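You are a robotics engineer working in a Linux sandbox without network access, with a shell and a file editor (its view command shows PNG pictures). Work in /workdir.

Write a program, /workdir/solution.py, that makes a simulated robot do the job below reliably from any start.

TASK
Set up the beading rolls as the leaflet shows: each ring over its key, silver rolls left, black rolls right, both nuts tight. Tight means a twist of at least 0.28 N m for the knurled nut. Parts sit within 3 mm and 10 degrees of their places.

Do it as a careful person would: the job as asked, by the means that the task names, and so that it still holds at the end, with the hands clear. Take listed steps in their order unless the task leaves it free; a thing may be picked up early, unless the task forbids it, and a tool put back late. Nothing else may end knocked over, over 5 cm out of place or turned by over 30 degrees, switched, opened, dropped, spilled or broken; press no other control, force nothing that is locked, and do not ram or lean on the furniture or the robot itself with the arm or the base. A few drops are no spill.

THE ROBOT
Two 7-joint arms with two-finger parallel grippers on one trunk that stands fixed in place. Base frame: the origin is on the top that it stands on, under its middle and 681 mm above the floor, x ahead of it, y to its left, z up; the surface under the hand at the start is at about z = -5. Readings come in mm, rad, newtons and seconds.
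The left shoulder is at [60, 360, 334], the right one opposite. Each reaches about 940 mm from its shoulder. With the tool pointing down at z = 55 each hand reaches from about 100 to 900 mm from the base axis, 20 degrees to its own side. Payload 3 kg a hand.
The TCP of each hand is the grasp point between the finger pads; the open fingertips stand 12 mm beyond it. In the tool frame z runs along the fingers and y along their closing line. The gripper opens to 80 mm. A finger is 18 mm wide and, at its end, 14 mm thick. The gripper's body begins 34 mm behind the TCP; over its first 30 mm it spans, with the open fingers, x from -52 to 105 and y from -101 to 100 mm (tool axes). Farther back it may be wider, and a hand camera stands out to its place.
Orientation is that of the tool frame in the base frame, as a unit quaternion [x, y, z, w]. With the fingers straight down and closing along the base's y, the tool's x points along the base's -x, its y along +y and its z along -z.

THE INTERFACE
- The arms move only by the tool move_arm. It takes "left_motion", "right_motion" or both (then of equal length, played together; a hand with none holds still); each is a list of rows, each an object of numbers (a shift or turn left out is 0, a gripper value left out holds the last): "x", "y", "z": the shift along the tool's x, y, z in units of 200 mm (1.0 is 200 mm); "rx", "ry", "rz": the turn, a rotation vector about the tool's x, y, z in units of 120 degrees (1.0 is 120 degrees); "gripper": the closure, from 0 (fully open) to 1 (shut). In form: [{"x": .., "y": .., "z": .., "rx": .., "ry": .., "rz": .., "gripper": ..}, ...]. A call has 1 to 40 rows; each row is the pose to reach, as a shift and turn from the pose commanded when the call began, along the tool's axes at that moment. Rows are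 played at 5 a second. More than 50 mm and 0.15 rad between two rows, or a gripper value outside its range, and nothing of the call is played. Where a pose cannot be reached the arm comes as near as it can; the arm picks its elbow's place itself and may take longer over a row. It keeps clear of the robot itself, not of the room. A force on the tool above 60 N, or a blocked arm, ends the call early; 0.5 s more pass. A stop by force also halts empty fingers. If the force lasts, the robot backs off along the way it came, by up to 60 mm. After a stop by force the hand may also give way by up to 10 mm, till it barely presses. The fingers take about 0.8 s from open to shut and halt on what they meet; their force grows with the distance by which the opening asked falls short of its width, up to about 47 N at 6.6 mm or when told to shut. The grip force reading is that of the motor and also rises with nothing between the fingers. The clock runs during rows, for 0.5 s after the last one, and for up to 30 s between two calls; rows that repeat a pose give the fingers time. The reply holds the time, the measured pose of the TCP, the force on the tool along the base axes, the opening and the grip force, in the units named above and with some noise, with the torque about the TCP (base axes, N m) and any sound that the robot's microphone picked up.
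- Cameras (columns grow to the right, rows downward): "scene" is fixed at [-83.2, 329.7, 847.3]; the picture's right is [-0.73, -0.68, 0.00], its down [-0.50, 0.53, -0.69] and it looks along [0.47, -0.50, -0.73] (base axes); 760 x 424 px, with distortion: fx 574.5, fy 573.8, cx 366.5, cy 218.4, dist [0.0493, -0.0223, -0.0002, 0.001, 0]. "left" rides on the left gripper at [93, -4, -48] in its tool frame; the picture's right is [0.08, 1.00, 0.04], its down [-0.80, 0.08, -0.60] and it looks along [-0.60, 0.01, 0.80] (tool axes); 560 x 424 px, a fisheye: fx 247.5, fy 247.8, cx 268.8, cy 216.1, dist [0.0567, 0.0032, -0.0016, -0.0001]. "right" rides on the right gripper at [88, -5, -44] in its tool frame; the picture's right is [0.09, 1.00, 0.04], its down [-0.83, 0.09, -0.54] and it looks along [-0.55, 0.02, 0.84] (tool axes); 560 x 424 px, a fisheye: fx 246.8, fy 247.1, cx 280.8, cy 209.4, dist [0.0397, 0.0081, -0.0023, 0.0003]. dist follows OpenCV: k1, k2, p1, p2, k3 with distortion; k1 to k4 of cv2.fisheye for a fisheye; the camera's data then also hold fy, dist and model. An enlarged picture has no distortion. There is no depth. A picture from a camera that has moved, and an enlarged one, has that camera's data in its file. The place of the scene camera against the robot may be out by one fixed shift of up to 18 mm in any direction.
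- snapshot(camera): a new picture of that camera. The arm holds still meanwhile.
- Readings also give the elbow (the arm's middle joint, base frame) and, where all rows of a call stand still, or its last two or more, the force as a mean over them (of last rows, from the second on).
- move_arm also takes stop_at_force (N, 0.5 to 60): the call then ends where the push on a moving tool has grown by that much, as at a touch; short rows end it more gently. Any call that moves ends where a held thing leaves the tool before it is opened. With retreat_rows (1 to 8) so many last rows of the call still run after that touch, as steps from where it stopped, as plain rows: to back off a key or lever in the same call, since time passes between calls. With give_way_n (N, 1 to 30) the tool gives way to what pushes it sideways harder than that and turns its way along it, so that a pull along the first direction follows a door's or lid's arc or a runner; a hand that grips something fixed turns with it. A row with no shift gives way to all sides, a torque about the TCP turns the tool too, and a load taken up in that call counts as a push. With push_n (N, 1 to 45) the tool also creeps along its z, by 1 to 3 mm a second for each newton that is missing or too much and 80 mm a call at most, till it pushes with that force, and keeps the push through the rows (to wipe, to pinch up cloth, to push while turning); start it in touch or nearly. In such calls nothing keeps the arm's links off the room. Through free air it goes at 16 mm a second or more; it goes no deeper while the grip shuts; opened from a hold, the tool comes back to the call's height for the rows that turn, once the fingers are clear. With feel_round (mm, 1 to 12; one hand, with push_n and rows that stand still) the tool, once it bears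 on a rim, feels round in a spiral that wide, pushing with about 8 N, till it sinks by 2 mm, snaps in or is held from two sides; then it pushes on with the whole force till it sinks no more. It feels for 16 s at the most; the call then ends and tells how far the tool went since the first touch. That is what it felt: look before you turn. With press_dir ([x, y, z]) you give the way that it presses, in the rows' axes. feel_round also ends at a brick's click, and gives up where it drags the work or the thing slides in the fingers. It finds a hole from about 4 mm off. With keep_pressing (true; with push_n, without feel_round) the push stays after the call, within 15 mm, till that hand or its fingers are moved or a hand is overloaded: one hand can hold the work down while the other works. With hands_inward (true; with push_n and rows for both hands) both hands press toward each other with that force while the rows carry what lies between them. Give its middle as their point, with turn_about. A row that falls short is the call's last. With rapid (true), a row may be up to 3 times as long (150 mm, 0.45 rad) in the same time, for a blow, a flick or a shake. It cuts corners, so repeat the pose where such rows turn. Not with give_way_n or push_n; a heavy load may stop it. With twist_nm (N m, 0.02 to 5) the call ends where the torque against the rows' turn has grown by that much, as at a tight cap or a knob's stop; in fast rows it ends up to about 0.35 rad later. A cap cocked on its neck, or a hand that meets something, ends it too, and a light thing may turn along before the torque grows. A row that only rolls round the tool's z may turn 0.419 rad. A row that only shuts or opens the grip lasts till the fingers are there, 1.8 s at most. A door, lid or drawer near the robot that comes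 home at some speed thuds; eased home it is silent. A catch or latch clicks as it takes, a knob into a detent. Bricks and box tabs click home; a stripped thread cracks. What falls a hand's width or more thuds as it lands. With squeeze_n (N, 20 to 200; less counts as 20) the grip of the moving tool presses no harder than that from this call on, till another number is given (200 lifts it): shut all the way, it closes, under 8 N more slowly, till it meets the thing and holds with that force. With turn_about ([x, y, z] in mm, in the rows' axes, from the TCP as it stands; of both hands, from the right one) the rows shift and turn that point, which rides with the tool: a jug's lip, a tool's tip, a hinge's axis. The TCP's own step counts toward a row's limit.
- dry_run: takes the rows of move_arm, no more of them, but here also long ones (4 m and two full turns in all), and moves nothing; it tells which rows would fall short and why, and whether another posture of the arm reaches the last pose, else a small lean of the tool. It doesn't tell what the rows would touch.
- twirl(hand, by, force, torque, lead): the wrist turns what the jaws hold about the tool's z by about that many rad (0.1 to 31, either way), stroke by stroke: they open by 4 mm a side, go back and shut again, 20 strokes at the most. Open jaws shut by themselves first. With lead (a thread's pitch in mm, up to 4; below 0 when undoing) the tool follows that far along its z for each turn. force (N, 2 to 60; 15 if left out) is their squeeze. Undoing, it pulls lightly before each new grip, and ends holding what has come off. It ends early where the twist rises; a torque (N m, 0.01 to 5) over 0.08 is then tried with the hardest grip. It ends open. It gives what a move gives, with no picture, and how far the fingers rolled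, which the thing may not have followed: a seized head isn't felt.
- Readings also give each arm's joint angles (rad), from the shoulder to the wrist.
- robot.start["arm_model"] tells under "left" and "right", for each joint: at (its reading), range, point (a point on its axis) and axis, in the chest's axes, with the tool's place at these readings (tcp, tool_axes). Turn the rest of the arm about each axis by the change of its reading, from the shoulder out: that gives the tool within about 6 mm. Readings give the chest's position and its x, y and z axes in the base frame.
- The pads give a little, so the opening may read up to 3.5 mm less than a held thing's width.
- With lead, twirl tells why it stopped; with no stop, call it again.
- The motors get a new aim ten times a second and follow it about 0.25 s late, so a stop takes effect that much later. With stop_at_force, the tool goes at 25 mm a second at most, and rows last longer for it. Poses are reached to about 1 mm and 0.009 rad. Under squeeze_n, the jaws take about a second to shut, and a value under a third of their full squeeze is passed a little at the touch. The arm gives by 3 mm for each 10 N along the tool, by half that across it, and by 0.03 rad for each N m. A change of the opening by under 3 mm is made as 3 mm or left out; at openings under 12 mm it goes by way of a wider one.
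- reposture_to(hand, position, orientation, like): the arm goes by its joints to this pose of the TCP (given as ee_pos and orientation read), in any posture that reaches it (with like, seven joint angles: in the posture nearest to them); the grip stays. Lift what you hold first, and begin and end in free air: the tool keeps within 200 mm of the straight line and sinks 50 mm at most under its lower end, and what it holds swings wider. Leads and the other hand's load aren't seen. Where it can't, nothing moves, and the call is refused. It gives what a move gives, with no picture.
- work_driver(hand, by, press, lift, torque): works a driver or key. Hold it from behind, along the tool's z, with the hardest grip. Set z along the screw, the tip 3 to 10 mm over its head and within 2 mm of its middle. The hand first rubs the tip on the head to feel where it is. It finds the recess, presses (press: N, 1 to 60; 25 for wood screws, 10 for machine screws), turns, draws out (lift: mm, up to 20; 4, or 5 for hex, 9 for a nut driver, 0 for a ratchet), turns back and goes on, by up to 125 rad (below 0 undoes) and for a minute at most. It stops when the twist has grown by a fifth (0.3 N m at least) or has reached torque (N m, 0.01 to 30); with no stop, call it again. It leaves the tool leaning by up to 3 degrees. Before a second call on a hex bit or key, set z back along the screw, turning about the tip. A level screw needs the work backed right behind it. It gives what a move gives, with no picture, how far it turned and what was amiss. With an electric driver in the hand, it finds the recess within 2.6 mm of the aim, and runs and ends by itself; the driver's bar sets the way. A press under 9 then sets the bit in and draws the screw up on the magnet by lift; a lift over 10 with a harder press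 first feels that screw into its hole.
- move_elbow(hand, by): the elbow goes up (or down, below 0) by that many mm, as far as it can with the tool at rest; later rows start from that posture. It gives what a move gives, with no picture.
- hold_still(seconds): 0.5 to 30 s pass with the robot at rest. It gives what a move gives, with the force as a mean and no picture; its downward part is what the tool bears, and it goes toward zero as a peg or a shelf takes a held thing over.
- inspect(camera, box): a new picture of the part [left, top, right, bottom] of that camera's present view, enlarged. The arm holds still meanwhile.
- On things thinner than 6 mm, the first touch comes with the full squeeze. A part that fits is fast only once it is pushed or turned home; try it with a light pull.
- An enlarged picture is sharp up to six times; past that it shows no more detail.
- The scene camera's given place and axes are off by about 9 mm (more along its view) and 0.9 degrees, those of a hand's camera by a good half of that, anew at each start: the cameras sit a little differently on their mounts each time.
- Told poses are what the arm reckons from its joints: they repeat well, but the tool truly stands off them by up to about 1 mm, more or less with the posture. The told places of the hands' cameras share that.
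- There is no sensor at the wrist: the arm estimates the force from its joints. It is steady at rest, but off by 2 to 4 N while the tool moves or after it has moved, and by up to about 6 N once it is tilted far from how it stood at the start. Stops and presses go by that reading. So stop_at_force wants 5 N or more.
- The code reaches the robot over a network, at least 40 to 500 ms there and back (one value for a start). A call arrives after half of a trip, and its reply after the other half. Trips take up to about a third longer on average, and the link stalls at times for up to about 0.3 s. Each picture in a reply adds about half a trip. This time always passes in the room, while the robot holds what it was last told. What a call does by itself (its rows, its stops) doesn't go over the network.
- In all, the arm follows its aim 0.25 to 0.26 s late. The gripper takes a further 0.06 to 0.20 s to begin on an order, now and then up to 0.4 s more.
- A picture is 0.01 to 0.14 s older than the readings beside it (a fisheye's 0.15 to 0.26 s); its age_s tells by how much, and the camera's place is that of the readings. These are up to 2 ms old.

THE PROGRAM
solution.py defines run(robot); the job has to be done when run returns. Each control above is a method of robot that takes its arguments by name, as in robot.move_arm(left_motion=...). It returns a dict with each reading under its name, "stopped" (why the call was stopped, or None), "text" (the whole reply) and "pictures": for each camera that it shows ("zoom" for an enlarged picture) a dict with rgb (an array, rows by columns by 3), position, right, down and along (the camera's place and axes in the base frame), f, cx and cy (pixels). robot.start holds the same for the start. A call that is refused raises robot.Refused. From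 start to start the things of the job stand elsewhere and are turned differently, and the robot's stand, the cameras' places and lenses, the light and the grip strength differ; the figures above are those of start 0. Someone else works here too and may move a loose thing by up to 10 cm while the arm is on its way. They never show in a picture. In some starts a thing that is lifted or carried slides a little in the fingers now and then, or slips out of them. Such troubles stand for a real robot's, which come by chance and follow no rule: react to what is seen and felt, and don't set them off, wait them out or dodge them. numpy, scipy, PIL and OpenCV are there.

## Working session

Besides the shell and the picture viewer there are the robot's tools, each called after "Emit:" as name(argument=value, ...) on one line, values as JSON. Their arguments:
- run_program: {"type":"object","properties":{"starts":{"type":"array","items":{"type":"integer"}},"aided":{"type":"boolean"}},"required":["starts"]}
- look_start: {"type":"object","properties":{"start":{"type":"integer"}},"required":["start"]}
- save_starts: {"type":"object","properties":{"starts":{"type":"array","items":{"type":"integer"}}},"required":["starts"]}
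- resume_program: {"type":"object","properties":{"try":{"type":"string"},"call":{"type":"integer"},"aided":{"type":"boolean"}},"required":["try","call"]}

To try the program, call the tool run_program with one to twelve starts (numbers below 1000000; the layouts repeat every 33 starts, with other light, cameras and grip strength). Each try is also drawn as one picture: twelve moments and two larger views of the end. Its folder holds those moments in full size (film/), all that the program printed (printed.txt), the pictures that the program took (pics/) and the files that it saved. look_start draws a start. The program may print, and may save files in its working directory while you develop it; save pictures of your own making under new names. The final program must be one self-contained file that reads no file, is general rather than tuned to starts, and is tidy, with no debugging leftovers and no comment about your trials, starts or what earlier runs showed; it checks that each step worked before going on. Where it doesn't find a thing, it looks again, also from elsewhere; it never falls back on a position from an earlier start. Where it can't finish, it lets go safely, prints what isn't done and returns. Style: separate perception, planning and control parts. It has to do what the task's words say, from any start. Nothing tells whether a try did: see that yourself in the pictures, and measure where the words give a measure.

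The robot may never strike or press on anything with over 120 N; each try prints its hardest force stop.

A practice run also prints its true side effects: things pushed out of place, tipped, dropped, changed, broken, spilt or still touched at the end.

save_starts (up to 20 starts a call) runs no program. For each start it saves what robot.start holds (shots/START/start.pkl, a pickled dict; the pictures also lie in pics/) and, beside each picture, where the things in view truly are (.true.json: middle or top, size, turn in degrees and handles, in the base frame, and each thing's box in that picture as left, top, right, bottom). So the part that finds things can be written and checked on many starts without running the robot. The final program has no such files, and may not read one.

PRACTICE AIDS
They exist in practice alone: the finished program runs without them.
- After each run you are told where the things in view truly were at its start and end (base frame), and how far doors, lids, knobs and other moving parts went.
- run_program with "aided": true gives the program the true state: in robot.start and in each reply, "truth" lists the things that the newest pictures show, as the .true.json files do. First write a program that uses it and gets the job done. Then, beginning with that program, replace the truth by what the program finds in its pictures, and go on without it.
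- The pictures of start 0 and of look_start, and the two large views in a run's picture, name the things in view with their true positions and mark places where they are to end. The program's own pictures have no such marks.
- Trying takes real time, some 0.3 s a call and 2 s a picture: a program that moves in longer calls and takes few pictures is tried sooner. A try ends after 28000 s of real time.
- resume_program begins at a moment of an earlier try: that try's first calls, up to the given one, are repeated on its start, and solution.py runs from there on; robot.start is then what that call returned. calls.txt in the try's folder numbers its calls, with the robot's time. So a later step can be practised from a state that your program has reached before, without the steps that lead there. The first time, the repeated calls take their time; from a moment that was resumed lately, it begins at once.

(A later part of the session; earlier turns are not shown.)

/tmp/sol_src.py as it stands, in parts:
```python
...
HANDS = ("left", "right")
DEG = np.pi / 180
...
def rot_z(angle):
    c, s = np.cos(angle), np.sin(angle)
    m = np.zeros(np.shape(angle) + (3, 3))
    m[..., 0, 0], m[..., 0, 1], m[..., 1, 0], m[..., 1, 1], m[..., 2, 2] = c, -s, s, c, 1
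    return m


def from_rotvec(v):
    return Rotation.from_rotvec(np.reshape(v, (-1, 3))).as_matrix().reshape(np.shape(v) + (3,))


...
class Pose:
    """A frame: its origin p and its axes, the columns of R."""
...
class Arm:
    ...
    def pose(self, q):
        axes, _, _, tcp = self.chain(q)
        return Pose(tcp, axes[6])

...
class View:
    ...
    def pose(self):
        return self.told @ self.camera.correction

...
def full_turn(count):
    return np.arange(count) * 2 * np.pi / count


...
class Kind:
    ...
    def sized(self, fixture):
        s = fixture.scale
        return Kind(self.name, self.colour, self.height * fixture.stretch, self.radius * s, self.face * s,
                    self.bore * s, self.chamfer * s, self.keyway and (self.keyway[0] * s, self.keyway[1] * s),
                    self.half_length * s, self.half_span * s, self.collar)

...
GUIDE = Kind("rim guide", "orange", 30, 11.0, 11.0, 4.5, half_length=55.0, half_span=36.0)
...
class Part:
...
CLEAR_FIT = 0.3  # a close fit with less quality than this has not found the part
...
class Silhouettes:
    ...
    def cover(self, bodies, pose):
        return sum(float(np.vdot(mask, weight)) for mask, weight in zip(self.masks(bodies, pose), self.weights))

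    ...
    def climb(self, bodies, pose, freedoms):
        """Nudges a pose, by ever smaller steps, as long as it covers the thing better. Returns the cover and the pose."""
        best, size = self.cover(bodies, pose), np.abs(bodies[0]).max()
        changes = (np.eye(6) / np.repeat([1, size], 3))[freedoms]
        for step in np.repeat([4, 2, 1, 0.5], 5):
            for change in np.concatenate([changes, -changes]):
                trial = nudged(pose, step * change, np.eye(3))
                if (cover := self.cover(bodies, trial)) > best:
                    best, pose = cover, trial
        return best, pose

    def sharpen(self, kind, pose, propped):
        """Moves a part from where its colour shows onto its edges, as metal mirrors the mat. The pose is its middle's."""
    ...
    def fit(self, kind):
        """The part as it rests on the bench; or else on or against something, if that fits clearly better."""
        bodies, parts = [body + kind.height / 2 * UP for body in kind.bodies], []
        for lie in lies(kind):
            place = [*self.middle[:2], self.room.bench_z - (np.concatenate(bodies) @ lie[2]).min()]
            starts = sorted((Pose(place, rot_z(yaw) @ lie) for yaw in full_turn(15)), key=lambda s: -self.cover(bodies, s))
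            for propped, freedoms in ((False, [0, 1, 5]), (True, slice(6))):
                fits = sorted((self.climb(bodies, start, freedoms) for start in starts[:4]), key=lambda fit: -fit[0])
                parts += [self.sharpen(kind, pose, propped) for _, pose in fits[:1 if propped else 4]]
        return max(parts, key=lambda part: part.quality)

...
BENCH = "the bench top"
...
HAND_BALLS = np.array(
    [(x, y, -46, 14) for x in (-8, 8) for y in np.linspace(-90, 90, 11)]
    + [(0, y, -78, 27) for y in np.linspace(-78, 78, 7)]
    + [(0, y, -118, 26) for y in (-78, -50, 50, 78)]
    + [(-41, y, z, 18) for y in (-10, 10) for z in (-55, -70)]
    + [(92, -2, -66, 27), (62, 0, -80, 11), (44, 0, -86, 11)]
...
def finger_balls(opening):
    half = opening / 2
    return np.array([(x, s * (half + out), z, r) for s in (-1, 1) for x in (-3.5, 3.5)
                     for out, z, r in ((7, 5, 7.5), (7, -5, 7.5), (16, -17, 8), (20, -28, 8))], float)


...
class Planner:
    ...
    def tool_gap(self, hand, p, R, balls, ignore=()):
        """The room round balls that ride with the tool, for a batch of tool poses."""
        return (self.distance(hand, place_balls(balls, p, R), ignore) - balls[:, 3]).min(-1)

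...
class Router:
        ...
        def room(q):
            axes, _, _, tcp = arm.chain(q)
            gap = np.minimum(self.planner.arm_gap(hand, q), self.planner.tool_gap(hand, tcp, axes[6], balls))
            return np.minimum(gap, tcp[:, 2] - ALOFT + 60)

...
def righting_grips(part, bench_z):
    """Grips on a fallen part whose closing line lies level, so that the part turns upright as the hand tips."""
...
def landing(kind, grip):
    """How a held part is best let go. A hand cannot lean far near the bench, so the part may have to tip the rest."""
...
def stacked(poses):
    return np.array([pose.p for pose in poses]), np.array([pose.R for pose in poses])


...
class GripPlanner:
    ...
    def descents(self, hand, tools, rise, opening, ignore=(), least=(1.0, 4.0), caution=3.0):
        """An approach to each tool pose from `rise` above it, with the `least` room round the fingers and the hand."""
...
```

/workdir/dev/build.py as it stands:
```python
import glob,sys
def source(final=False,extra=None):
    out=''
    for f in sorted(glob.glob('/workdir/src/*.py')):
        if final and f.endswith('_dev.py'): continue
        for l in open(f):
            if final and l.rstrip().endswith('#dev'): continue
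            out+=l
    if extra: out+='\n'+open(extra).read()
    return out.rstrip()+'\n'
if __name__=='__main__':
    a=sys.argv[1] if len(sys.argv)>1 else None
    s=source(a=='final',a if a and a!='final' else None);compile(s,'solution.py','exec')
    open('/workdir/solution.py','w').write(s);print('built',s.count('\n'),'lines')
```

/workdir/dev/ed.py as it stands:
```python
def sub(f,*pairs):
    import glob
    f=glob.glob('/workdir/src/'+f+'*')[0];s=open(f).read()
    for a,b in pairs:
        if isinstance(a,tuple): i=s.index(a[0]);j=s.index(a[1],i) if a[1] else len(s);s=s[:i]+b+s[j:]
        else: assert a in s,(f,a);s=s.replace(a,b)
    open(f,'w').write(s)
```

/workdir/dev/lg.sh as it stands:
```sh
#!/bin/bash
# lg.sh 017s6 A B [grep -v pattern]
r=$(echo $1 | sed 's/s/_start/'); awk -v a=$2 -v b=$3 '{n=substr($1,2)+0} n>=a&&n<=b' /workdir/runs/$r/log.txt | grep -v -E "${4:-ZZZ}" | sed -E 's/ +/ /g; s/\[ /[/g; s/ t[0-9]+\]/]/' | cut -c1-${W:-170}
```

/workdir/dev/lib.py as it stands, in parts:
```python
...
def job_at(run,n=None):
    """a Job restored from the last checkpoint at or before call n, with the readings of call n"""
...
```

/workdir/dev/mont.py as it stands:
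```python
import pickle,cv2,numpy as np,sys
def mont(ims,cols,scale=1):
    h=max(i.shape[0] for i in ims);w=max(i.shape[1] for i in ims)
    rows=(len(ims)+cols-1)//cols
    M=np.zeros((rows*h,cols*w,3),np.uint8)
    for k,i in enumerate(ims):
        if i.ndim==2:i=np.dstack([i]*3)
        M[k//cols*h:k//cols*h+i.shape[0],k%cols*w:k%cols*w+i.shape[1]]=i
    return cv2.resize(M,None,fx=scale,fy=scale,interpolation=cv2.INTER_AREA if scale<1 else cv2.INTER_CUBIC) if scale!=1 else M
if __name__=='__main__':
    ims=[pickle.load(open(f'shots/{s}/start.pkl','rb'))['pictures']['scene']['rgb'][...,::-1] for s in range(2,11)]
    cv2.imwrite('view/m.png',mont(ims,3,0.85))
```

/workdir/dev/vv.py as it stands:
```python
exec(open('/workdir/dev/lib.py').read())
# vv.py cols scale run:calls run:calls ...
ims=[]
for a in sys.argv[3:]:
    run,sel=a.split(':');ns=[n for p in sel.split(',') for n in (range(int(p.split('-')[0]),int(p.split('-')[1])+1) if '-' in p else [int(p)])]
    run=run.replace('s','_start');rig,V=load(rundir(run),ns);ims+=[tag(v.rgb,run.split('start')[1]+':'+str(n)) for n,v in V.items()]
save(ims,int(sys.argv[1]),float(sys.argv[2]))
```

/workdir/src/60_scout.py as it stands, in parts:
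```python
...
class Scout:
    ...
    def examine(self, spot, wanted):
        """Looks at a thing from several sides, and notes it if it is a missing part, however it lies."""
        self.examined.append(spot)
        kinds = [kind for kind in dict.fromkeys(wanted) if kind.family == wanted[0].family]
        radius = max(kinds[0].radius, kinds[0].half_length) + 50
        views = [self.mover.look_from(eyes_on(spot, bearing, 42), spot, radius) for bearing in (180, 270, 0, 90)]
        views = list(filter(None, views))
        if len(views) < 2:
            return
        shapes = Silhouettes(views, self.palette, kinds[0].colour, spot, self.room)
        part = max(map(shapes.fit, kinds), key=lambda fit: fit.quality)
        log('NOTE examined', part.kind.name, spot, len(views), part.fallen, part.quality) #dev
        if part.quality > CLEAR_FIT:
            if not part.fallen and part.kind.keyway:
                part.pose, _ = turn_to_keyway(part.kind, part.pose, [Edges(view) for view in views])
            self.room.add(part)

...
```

```bash
cd /workdir && N=2 python3 dev/fa.py 029s14 029s14 132 165 266 376 585 683 768 895 997; W=170 dev/lg.sh 029s3 981 983 "\] fit|TRUTH" | head -12;  W=170 dev/lg.sh 029s14 132 132 "TRUTH|short" | head -12
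```

```text
132 long spacer q [0.41, 0.4] tilt 90 True | [('long spacer', array([ 3.2, -0.1, -0.1]), 90)] 3.9
165 short spacer q [0.34, 0.43] tilt 90 True | [('long spacer', array([-2.5, -3.6, -0.1]), 90)] 3.9
266 triple ridged roll q [0.43, 0.35] tilt 90 True | [('triple ridged roll', array([ 0.4,  0.3, -1.4]), 90)] 3.9
376 triple grooved roll q [0.68, 0.47] tilt 90 True | [('triple grooved roll', array([0.3, 0.7, 0.2]), 90)] 3.8
585 twin ridged roll q [0.22, 0.36] tilt 90 True | [('twin ridged roll', array([ 1.1,  0.6, -0.9]), 90)] 3.9
683 twin grooved roll q [0.63, 0.72] tilt 90 True | [('twin grooved roll', array([0.2, 0.2, 0.2]), 90)] 4.3
768 brass bush q [0.89] tilt 90 True | [('brass bush', array([0.6, 0.3, 0.1]), 90)] 2.1
895 knurled nut q [0.77] tilt 90 True | [('knurled nut', array([-0.5,  0.7, -0.1]), 90)] 4.7
997 knurled nut q [0.96] tilt 180 True | [('knurled nut', array([0.6, 0.7, 0.5]), 180)] 4.7
[981] NOTE examined rim guide [239.39 390.79 5.93] 4 True 0.91
[981] approach left [211.81 383.78 7.14] cost 56.49 [-1.32 0.51 1.37 2.92 2.2 -0.52 1.3 ]
[981] BLOCKED <run_path>.Blocked: the left arm found no way
[981] approach left [202.86 380.86 7.72] cost 61.2 [0.69 0.44 -1.07 2.83 -2.41 -0.55 -0.8 ]
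[981] BLOCKED <run_path>.Blocked: the left arm found no way
[981] TROUBLE Blocked('no arm gets there')
[981] approach left [211.81 383.78 7.14] cost 57.09 [1.82 -0.51 -1.77 2.92 2.2 -0.52 1.3 ]
[981] BLOCKED <run_path>.Blocked: the left arm found no way
[981] approach left [201.49 380.41 7.14] cost 69.08 [-1.05 0.28 1.03 2.87 2.65 -0.38 0.78]
[981] BLOCKED <run_path>.Blocked: the left arm found no way
[981] TROUBLE Blocked('no arm gets there')
[981] approach left [211.81 383.78 7.14] cost 66.21 [2.1 -0.3 -2.14 2.83 2.63 -0.4 0.78]
[132] fit long spacer False [336.69 149.95 11. ] [0. 0. 1.] 0.46 0.35
[132] fit long spacer False [335.69 150.45 11. ] [0. 0. 1.] 0.47 0.37
[132] fit long spacer False [336.69 149.95 11. ] [0. 0. 1.] 0.47 0.36
[132] fit long spacer False [335.69 150.45 11. ] [0. 0. 1.] 0.46 0.36
[132] fit long spacer True [335.45 154.17 16. ] [0.41 -0.03 0.91] 0.45 0.32
[132] fit long spacer False [337.92 151.08 15.91] [-1. 0. 0.] 0.51 0.4
[132] fit long spacer False [336.72 152.74 15.91] [-1. 0. 0.] 0.51 0.41
[132] fit long spacer False [336.23 152.86 15.91] [-1. 0. 0.] 0.51 0.41
[132] fit long spacer False [336.23 152.89 15.91] [-1. 0. 0.] 0.51 0.41
[132] fit long spacer True [338.23 149.89 18.41] [-1. 0.08 -0.01] 0.51 0.35
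[132] NOTE examined long spacer [332.57 153.14 11. ] 4 True 0.41
[132] approach right [336.72 152.5 21.88] cost 5.16 [1.13 0.47 -0.07 2.1 0.25 0.56 -1.62]
```

View /workdir/view/m.png

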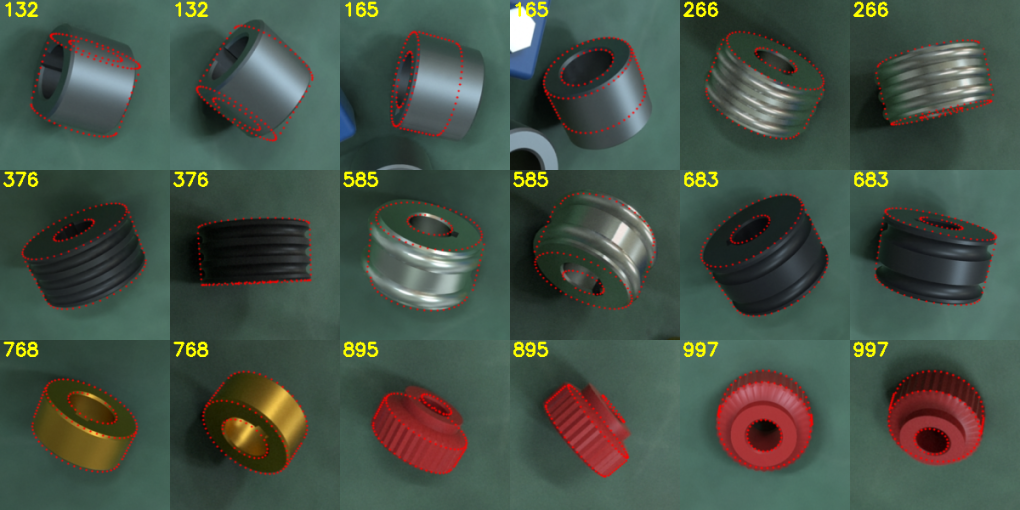

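```bash
cd /workdir && cat > /tmp/e.py <<'X'
exec(open('/workdir/dev/ed.py').read())
sub('29',(('''            starts = sorted((Pose(place, rot_z(yaw) @ lie)''','''        return max(parts'''),'''            yaws = full_turn(24)[:1 if abs(lie[2, 2]) > 0.99 and not kind.is_bar else 24 if kind.collar else 12]
            starts = sorted((Pose(place, rot_z(yaw) @ lie) for yaw in yaws), key=lambda start: -self.cover(bodies, start))
            poses = [self.climb(bodies, start, [0, 1, 5]) for start in starts[:2]]
            poses += [self.climb(bodies, start, [0, 1]) for start in starts if kind.keyway]
            parts += [self.sharpen(kind, pose, propped=False) for pose in poses]
            parts += [self.sharpen(kind, self.climb(bodies, start, slice(6)), propped=True) for start in starts[:9:3]]
'''),
(''' Returns the cover and the pose."""''','"""'),('        return best, pose\n','        return pose\n'))
sub('60',('part.quality > CLEAR_FIT','part.quality > 0.8 * CLEAR_FIT'))
X
python3 /tmp/e.py; python3 dev/fa.py 029s14 029s14 132 165 585;python3 dev/fa.py 029s2 029s2 368 596 629; cat > /tmp/a.py <<'X'
exec(open('/workdir/dev/lib.py').read())
ims=[]
for run,c,yaw in (('029_start3',(240,393,2),18),('029_start2',(74,-9,9),-63)):
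    job=job_at(run);room=job.room;G=job.grips;k=GUIDE.sized(job.scout.fixture)
    part=Part(k,Pose(c,rot_z(yaw*DEG)@from_rotvec([np.pi/2,0,0]))@Pose((0,0,k.height/2)),fallen=True);room.loose=[part]
    grips=righting_grips(part,room.bench_z);T=[part.pose@g for g in grips];p,R=stacked(T)
    print(run,room.bench_z,len(grips),sorted({(round(np.arcsin(t.R[2,0])/DEG),abs(round(g.p[0]/10)*10),round(landing(k,g).cost)) for t,g in zip(T,grips)}))
    for h in HANDS: print(h,G.planner.tool_gap(h,p,R,finger_balls(44),(BENCH,part)).max(),G.planner.tool_gap(h,p,R,HAND_BALLS,(BENCH,part)).max(),min(a.cost for a in G.descents(h,T,70,44,(part,),(-2,0))))
X
python3 /tmp/a.py; python3 dev/vv.py 4 .4 029s3:940-968 029s2:1060-1082
```

```text
132 long spacer q [0.66, 0.48] tilt 90 True | [('long spacer', array([ 1.2, -0.2, -0.1]), 90)] 6.7
165 long spacer q [0.58, 0.43] tilt 90 True | [('long spacer', array([ 0.4,  0.5, -0.1]), 90)] 6.9
585 twin ridged roll q [0.38, 0.41] tilt 90 True | [('twin ridged roll', array([ 0.3, -0.3, -0.9]), 90)] 6.8
368 twin grooved roll q [0.14, 0.17] tilt 90 True | [] 6.8
596 twin ridged roll q [0.16, 0.16] tilt 90 True | [] 6.9
629 triple ridged roll q [0.11, 0.1] tilt 90 True | [] 6.6
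029_start3 -8.970573171868208 226 [(-24, 0, 8), (-24, 30, 8), (-24, 30, 10), (-24, 30, 11), (-24, 40, 8), (-18, 0, 8), (-18, 30, 8), (-18, 30, 13), (-18, 40, 8), (-18, 40, 16), (-18, 40, 17), (-12, 0, 8), (-12, 30, 8), (-12, 30, 15), (-12, 40, 8), (-12, 40, 19), (-6, 0, 8), (-6, 30, 8), (-6, 30, 17), (-6, 30, 18), (-6, 40, 8), (-6, 40, 18), (-6, 40, 19), (0, 0, 10), (0, 30, 8), (0, 30, 20), (0, 40, 8), (0, 40, 16), (6, 0, 14), (6, 30, 8), (6, 30, 17), (6, 40, 8), (6, 40, 14), (12, 0, 22), (12, 30, 12), (12, 30, 14), (12, 40, 8), (12, 40, 11), (18, 0, 21), (18, 30, 11), (18, 30, 19), (18, 30, 20), (18, 40, 8), (18, 40, 16), (24, 0, 17), (24, 0, 18), (24, 30, 8), (24, 30, 26), (24, 30, 27), (24, 40, 8), (24, 40, 23), (30, 0, 14), (30, 30, 8), (30, 30, 24), (30, 40, 8), (30, 40, 27), (30, 40, 28), (36, 0, 10), (36, 0, 11), (36, 30, 8), (36, 40, 8), (42, 0, 8), (42, 30, 8), (42, 40, 8), (48, 30, 8), (48, 40, 8), (48, 50, 8)]
left 8.729610443115234 9.946083068847656 22.925790575598505
right 7.234297752380371 4.44972038269043 inf
029_start2 -1.205087312792692 236 [(-24, 0, 8), (-24, 20, 11), (-24, 30, 8), (-24, 30, 11), (-24, 30, 14), (-24, 40, 8), (-24, 40, 15), (-18, 0, 8), (-18, 30, 8), (-18, 30, 13), (-18, 30, 14), (-18, 40, 8), (-18, 40, 17), (-12, 0, 8), (-12, 30, 8), (-12, 30, 16), (-12, 40, 8), (-12, 40, 19), (-6, 0, 9), (-6, 30, 8), (-6, 30, 18), (-6, 40, 8), (-6, 40, 21), (0, 0, 11), (0, 30, 8), (0, 30, 20), (0, 40, 8), (0, 40, 19), (6, 0, 15), (6, 0, 16), (6, 30, 8), (6, 30, 20), (6, 40, 8), (6, 40, 16), (12, 0, 23), (12, 30, 14), (12, 30, 17), (12, 40, 11), (12, 40, 13), (12, 40, 14), (18, 0, 22), (18, 0, 23), (18, 30, 13), (18, 30, 14), (18, 30, 22), (18, 40, 10), (18, 40, 18), (18, 40, 19), (24, 0, 19), (24, 20, 28), (24, 30, 10), (24, 30, 26), (24, 30, 29), (24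, 40, 8), (24, 40, 26), (30, 0, 15), (30, 0, 16), (30, 20, 24), (30, 30, 8), (30, 30, 25), (30, 30, 28), (30, 40, 8), (30, 40, 28), (36, 0, 11), (36, 0, 12), (36, 30, 8), (36, 40, 8), (42, 0, 8), (42, 30, 8), (42, 40, 8), (48, 0, 8), (48, 30, 8), (48, 40, 8)]
left 15.41630570491364 -0.21768107434341744 inf
right 15.41630570491364 -0.21768107434341744 inf
```

View /workdir/view/m.png

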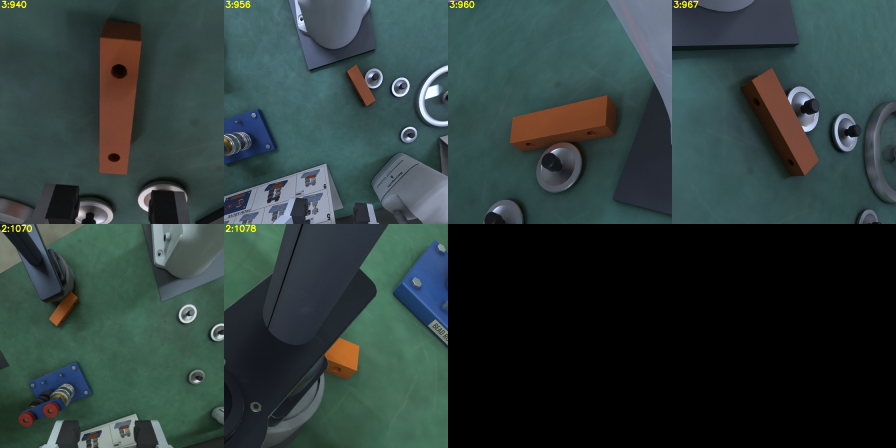

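```bash
cd /workdir && python3 dev/build.py && wc -l src/*.py solution.py
```

```text
built 2915 lines
    43 src/00_head.py
   180 src/10_geometry.py
    35 src/12_solid.py
    91 src/20_camera.py
   209 src/22_image.py
   182 src/24_fixture.py
   307 src/26_parts.py
    90 src/28_closeup.py
    98 src/29_fallen.py
   129 src/30_room.py
   172 src/40_planner.py
   146 src/42_router.py
   344 src/44_grips.py
   132 src/50_control.py
   103 src/54_mover.py
    72 src/56_nuts.py
   167 src/60_scout.py
   243 src/64_fitter.py
   121 src/70_job.py
    51 src/95_dev.py
  2915 solution.py
  5830 total
```

```bash
cd /workdir && cat src/70_job.py src/64_fitter.py
```

```text
# ======================================================================================
# The job: the leaflet's steps
# ======================================================================================

class Job:
    ATTEMPTS = 16

    def __init__(self, robot):
        self.rig = Rig(robot)
        self.room = Room([arm.shoulder for arm in self.rig.arms.values()])
        planner = Planner(self.rig.arms, self.room, self.rig.joints)
        self.mover = Mover(self.rig, planner)
        self.grips = GripPlanner(planner)
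        self.scout = Scout(self.mover, self.room)
        self.fitter = None
        self.open_seats = []

    def prepare(self):
        views = self.scout.survey()
        self.fitter = Fitter(self.mover, self.grips, self.scout.fixture)
        self.open_seats = leaflet_seats(self.scout.fixture)
        self.scout.take_stock(views, self.wanted(self.open_seats[0]))
        after_survey(self, views) #dev

    def wanted(self, seat):
        """The kinds that are still to be fitted, that of this seat first."""
        return [each.kind for each in sorted(self.open_seats, key=lambda each: each is not seat)]

    def take_part(self, seat):
        """Gets a part for a seat into a hand, with a grip that fits it unless it is much easier to move it first."""
        if not self.scout.likeliest(self.wanted(seat)):
            self.scout.search_bench(self.wanted(seat), self.fitter.last_seen)
        parts = self.scout.likeliest(self.wanted(seat))
        for part in parts:
            if part.fallen and (plans := self.grips.righting(part)):
                return self.fitter.pick_fallen(part, plans)
        parts = [part for part in parts if not part.fallen]
        options = [(plans[0].cost, part, plans, True) for part in parts if (plans := self.grips.direct(part, seat))]
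        for least, enough in (((1.0, 2.0), EASY + 1), ((-1.0, -7.0), 1000)):
            if min((option[0] for option in options), default=np.inf) > enough:
                extra = EASY + self.grips.least_fitting_cost(seat)
                options += [(plans[0].cost + extra + 100 * part.set_down, part, plans, False)
                            for part in parts if (plans := self.grips.fetch(part, least))]
        if not options:
            raise Hopeless("no hand can take it")
        return self.fitter.pick(*min(options, key=lambda option: option[0])[1:])

    def fill(self, seat):
        """One try at getting a part into a seat; tells whether it is there."""
        if not self.fitter.hold:
            self.take_part(seat)
        if self.fitter.hold.for_seat:
            self.fitter.fit(seat)
            return True
        self.fitter.set_down(seat)
        return False

    def move_out(self, seat):
        """One try at moving a part that the stacks would hem in before its turn; tells whether there is none."""
        stacks = [Part(each.kind, each.pose) for each in itertools.takewhile(lambda each: each is not seat, self.open_seats)]
        near = [part for part in self.room.loose if self.scout.fixture.plate.distance_in_plan(part.pose.p) < 150]
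        for part in (part for part in near if part.kind == seat.kind and not (part.fallen or part.set_down)):
            if not self.fitter.hold and self.grips.gets_hemmed_in(part, stacks):
                log('NOTE move out', part.kind.name) #dev
                self.fitter.pick(part, self.grips.fetch(part), for_seat=False)
        if not self.fitter.hold:
            return True
        self.fitter.set_down(seat)
        return False

    def persist(self, step, seat):
        """Repeats a step for a seat till it is done, and looks for the part whenever it gets lost."""
        reason = "it takes too many tries"
        for _ in range(self.ATTEMPTS):
            try:
                if step(seat):
                    return
            except Lost as trouble:
                log('TROUBLE', repr(trouble)) #dev
                reason = str(trouble)
                self.fitter.note_hold(None)
                self.scout.search_round(self.wanted(seat), self.fitter.last_seen)
            except Trouble as trouble:
                log('TROUBLE', repr(trouble)) #dev
                reason = str(trouble)
        raise Hopeless(reason)

    def assemble(self):
        for seat in self.open_seats:
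            self.persist(self.move_out, seat)
        while self.open_seats:
            seat = self.open_seats[0]
            checkpoint(self) #dev
            self.persist(self.fill, seat)
            self.room.mounted.append(Part(seat.kind, seat.pose))
            self.open_seats.pop(0)

    def withdraw(self):
        """Lays down what is still held, and lifts both hands clear."""
        with suppress(Trouble):
            if self.fitter and self.fitter.hold:
                self.fitter.set_down(self.open_seats[0])
        with suppress(Trouble):
            if self.fitter and self.fitter.hold:
                self.fitter.lay_down()
        for hand in HANDS:
            with suppress(Trouble):
                self.mover.rise(hand)


def run(robot):
    job = Job(robot)
    try:
        job.prepare()
        job.assemble()
        print("The roll set is assembled.")
    except (Hopeless, Trouble) as trouble:
        print("Not done:", ", ".join(seat.name for seat in job.open_seats), "-", trouble)
    job.withdraw()


# ======================================================================================
# The job: handling the parts
# ======================================================================================

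@dataclass
class Hold:
    """A part in a hand; the grip is the tool's pose in the part's frame."""
    hand: str
    kind: Kind
    grip: Pose
    for_seat: bool
    sags: bool = False
    fallen: bool = False


class Fitter:
    """Picks parts up, sets them down and puts them in their seats, and checks each of these."""

    def __init__(self, mover, grips, fixture):
        self.mover, self.rig, self.grips, self.room, self.fixture = mover, mover.rig, grips, grips.room, fixture
        self.hold = None
        self.last_seen = fixture.pose.p

    def close_up(self, hand, kind, pose, margin=16):
        view = self.rig.look(hand, pose.p - kind.height / 3 * UP, max(kind.radius, kind.half_length) + margin)
        return CloseUp(view, pose.p)

    def note_hold(self, hold):
        if self.hold:
            self.last_seen = self.rig.pose(self.hold.hand).p
        self.hold = hold
        self.mover.loads = {hand: np.zeros((0, 4)) for hand in HANDS}
        if hold:
            self.mover.loads[hold.hand] = part_balls(hold.kind, hold.grip.inverse())

    def measure(self, hand, part):
        """Corrects the kind and the pose of a loose part from close by; forgets the part if it is not there."""
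        close, bench_z = self.close_up(hand, part.kind, part.pose), self.room.bench_z
        kinds = [kind.sized(self.fixture) for kind in KINDS if kind.family == part.kind.family]
        fits = [close.standing(kind, Pose((*part.pose.p[:2], bench_z + kind.height), part.pose.R), 7) for kind in kinds]
        found = max(fits, key=lambda fit: fit.quality)
        kind = min(kinds, key=lambda k: abs(bench_z + k.height - found.pose.p[2]))
        log('measure', kind.name, found.pose.p - part.pose.p, 'dz', found.pose.p[2] - bench_z - kind.height, 'dyaw', wrap(found.pose.yaw - part.pose.yaw) / DEG, 'q', found.quality) #dev
        if found.quality < 1.25 * CLEAR_FIT or abs(bench_z + kind.height - found.pose.p[2]) > 3:
            self.room.loose.remove(part)
            self.room.mistaken.append(part)
            raise Lost("it is not where it was seen")
        part.kind, part.pose, part.measured = kind, found.pose, True

    def grasp(self, hand, width, tool, slack=2.0):
        """Goes down to a tool pose and shuts the fingers; goes back up unless they hold a thing of that width."""
        rig, hover, opening = self.rig, self.rig.aim[hand], self.rig.opening(hand)
        rig.move(hand, tool.raised(min(40, hover.p[2] - tool.p[2])), tool, step=5, stop_at_force=12)
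        if rig.is_at(hand, tool, 4.5):
            excess = rig.set_opening(hand, 0) - width
            log('grasp', excess) #dev
            if -5 < excess < slack:
                return True
            rig.set_opening(hand, opening)
        rig.move(hand, rig.aim[hand].raised(30), hover)
        return False

    def pick(self, part, plans, for_seat):
        """Lifts a part. It is left standing if it turns out to be another kind, or not to stand as thought."""
        self.last_seen, kind, thought = part.pose.p, part.kind, part.pose
        plan = self.mover.approach(plans)
        self.rig.set_opening(plan.hand, plan.opening)
        self.measure(plan.hand, part)
        if part.kind != kind or thought.gap(part.pose)[1] > 12 * DEG:
            raise Trouble("it does not stand as it seemed")
        grip = thought.inverse() @ plan.tool
        tool, turn = part.pose @ grip, skew(kind, grip)
        self.room.loose.remove(part)
        if not self.grasp(plan.hand, 2 * kind.radius, tool, 2 + 12 * abs(grip.R[2, 1]) + 45 * abs(turn)):
            raise Lost("the fingers did not get it")
        self.note_hold(Hold(plan.hand, kind, Pose(grip.p, rot_z(-turn) @ grip.R), for_seat))
        self.rig.move(plan.hand, tool.raised(HOVER), step=15)
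        if kind.is_bar and abs(grip.p[0]) > 5:
            self.check_grip()

    def pick_fallen(self, part, plans):
        """Lifts a part that has fallen over."""
        self.last_seen = part.pose.p
        plan = self.mover.approach(plans)
        self.rig.set_opening(plan.hand, plan.opening)
        self.room.loose.remove(part)
        grip = part.pose.inverse() @ plan.tool
        if not self.grasp(plan.hand, width_in(part.kind, grip), plan.tool, 5):
            raise Lost("the fingers did not get it")
        self.note_hold(Hold(plan.hand, part.kind, grip, for_seat=False, fallen=True))
        self.rig.move(plan.hand, plan.tool.raised(HOVER), step=15)

    def let_go(self, rise, opening=None):
        hand = self.hold.hand
        self.rig.set_opening(hand, opening or self.rig.opening(hand) + 11)
        self.note_hold(None)
        self.rig.move(hand, self.rig.aim[hand].raised(rise), step=15)

    def check_grip(self, close=None):
        """Measures how the part sits in the fingers. A bar that sags is noted as it will be once it is propped up."""
        hold = self.hold
        close = close or self.close_up(hold.hand, hold.kind, self.rig.aim[hold.hand] @ hold.grip.inverse())
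        if self.rig.opening(hold.hand) < 2 * hold.kind.radius - 8:
            raise Slipped("the part is no longer in the fingers")
        part = close.held(hold.kind, hold.grip)
        d = hold.grip @ close.view.tool.inverse() @ part.pose; log('held', close.view.tool.local(part.pose.p) - hold.grip.inverse().p, hold.grip.R.T @ to_rotvec(d.R) / DEG, 'q', part.quality) #dev
        if part.quality > CLEAR_FIT and unit(part.pose.local(close.view.pose.p))[2] > 0.2:
            grip = part.pose.inverse() @ close.view.tool
            hold.sags |= hold.kind.is_bar and abs(grip.p[0]) > 15 and grip.gap(hold.grip)[1] > 3 * DEG
            hold.grip, before = Pose(grip.p, hold.grip.R) if hold.sags else grip, hold.grip
            self.mover.loads[hold.hand] = part_balls(hold.kind, grip.inverse())
            if before.gap(hold.grip)[1] > 6 * DEG:
                raise Trouble("it has turned in the fingers")

    def set_down(self, seat):
        """Stands the held part on the bench, where a hand can take it on to its seat."""
        hold = self.hold
        plan = self.mover.approach(self.grips.staging(hold.hand, hold.kind, hold.grip, seat))
        spot, hover = plan.tool @ (landing(hold.kind, hold.grip).pose @ hold.grip).inverse(), self.rig.aim[hold.hand]
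        if not hold.fallen:
            self.check_grip()
        down = landing(hold.kind, hold.grip)
        part = Part(hold.kind, spot @ down.pose, measured=True, set_down=True)
        tool = part.pose @ hold.grip
        self.rig.move(hold.hand, tool.raised(40), tool.raised(-0.3), step=5, stop_at_force=12)
        log('set down', self.rig.pose(hold.hand).p - tool.p, down.cost, down.pose.tilt / DEG, 180 - tool.tilt / DEG) #dev
        if self.rig.pose(hold.hand).p[2] > tool.p[2] + 6:
            self.rig.move(hold.hand, hover)
            self.room.fixed.append(part.solid)
            raise Trouble("something stands where it was to be set down")
        self.let_go(HOVER)
        if hold.fallen or not down.sure:
            raise Lost("it does not come to stand upright")
        self.room.add(part)

    def lay_down(self):
        """Lowers the held part where it is till it bears on something, and lets go."""
        hand, tool = self.hold.hand, self.rig.aim[self.hold.hand]
        self.rig.move(hand, tool.raised(self.room.bench_z + FINGERTIP - tool.p[2]), stop_at_force=8)
        self.let_go(HOVER)

    def line_up(self, seat):
        """Carries the held part over its seat. Returns the seat as it shows from there, turned as the part will be."""
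        hold = self.hold
        plans = shortlist(self.grips.fittings(hold.hand, seat, [hold.grip]))
        hold.for_seat = bool(plans)
        plan = self.mover.approach(plans)
        seat = replace(seat, pose=Pose(seat.pose.p, plan.tool.R @ hold.grip.R.T))
        close = self.close_up(hold.hand, hold.kind, seat.hover.raised(-15), 28)
        self.check_grip(close)
        if seat.kind.keyway:
            return seat
        radius = self.fixture.scale * (Fixture.PIN_TIP_RADIUS if seat.kind.name == GUIDE.name else Fixture.TIP_RADIUS)
        tips = [seat.above_tips(0).apply((end * seat.kind.half_span, 0, -seat.kind.height)) for end in (1, -1)]
        nearer = min(tips, key=lambda tip: np.linalg.norm(tip - close.view.pose.p))
        return replace(seat, pose=seat.pose.shifted(close.tip_shift(nearer, radius)))

    def prop_up(self, seat):
        """Rests the sagging rim guide with its middle on the nearer pin, and slides it level over the other one."""
        hold, span = self.hold, seat.kind.half_span
        outward = seat.pose.R @ unit(hold.grip.p * [1, 0, 0])

        def tools(*places):
            return [seat.above_tips(gap).shifted(offset * outward) @ hold.grip for offset, gap in places]

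        self.rig.move(hold.hand, *tools((span + 3, 55), (span + 3, -1.5)), step=5, stop_at_force=10)
        self.check_grip()
        self.rig.move(hold.hand, *tools((span / 2, -1.2), (0, -0.8)), step=3, stop_at_force=10)

    def slide_on(self, seat):
        """Leads a ring or a bar down over its shafts or pins, and lets go of it."""
        rig, hold = self.rig, self.hold
        if hold.sags:
            self.prop_up(seat)
        else:
            rig.move(hold.hand, seat.above_tips(20) @ hold.grip, seat.above_tips(4) @ hold.grip, step=10)
        for pose, force in ((seat.above_tips(-6), 10), (seat.release(hold.grip), 20)):
            tool = pose @ hold.grip
            rig.move(hold.hand, tool, step=4, stop_at_force=force)
            log('slide', rig.pose(hold.hand).p - tool.p, rig.force(hold.hand)) #dev
            if rig.pose(hold.hand).p[2] > tool.p[2] + 2.5:
                rig.feel_round(hold.hand)
                log('NOTE felt', rig.pose(hold.hand).p - tool.p, rig.force(hold.hand)) #dev
                seat = replace(seat, pose=seat.pose.shifted((rig.pose(hold.hand).p - tool.p) * [1, 1, 0]))
            if rig.pose(hold.hand).p[2] > tool.p[2] + 2.5:
                rig.move(hold.hand, seat.hover @ hold.grip, step=10)
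                raise Trouble("it does not slide on")
        self.let_go(seat.hover.p[2] - seat.release(hold.grip).p[2], release_opening(hold.kind))

    def screw_on(self, seat):
        """Sets a nut on its thread and turns it till it is tight; takes it off again if it does not get tight."""
        rig, hold = self.rig, self.hold
        rig.move(hold.hand, seat.above_tips(20) @ hold.grip, seat.above_tips(3) @ hold.grip, step=10)
        rig.move(hold.hand, seat.above_tips(-8) @ hold.grip, step=1, stop_at_force=6)
        rig.feel_round(hold.hand)
        log('nut on tip', rig.pose(hold.hand).p - (seat.pose @ hold.grip).p, rig.force(hold.hand), rig.joints(hold.hand)) #dev
        self.note_hold(None)
        tight = NutDriver(rig, self.mover.planner, hold, seat, self.fixture.thread_pitch).tighten()
        rig.set_opening(hold.hand, release_opening(hold.kind))
        rig.move(hold.hand, rig.aim[hold.hand].raised(seat.hover.p[2] - seat.pose.p[2]), step=15)
        return tight

    def shows_seated(self, hand, seat):
        part = self.close_up(hand, seat.kind, seat.pose).seated(seat.kind, seat.pose)
        log('SEATED', seat.name, part.pose.p - seat.pose.p, 'q', part.quality) #dev
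        return part.quality > 1.1 * CLEAR_FIT and abs(part.pose.p[2] - seat.pose.p[2]) < 3

    def take_back(self, hold, seat):
        """Feels for a part that has stuck on the way to its seat and lifts it off; tells whether there was one."""
        rig, hand, hover = self.rig, hold.hand, self.rig.aim[hold.hand]
        is_nut = seat.kind.name == NUT.name
        level = seat.release(hold.grip).raised(4 if is_nut else -3 * bool(seat.kind.keyway)) @ hold.grip
        log('NOTE take back') #dev
        rig.set_opening(hand, release_opening(hold.kind))
        if not self.grasp(hand, 2 * hold.kind.radius, hover.raised(level.p[2] - hover.p[2])):
            return False
        if is_nut:
            NutDriver(rig, self.mover.planner, hold, seat, self.fixture.thread_pitch).undo()
        self.note_hold(hold)
        rig.move(hand, rig.aim[hand].raised(hover.p[2] - rig.aim[hand].p[2]), step=5, stop_at_force=30)
        return True

    def fit(self, seat):
        """Puts the held part in its seat. One that was let go on its shaft and is not felt above its seat is home."""
        hold, seat = self.hold, self.line_up(seat)
        is_nut, on_shaft, sound = seat.kind.name == NUT.name, False, True
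        try:
            if is_nut:
                sound = self.screw_on(seat)
            else:
                self.slide_on(seat)
                on_shaft = True
        except Slipped:
            self.note_hold(None)
            self.rig.move(hold.hand, seat.hover @ hold.grip, step=10)
        if sound and self.shows_seated(hold.hand, seat):
            return
        if self.take_back(hold, seat):
            raise Trouble("it did not go home")
        if not on_shaft:
            raise Lost("it fell from its seat")
```

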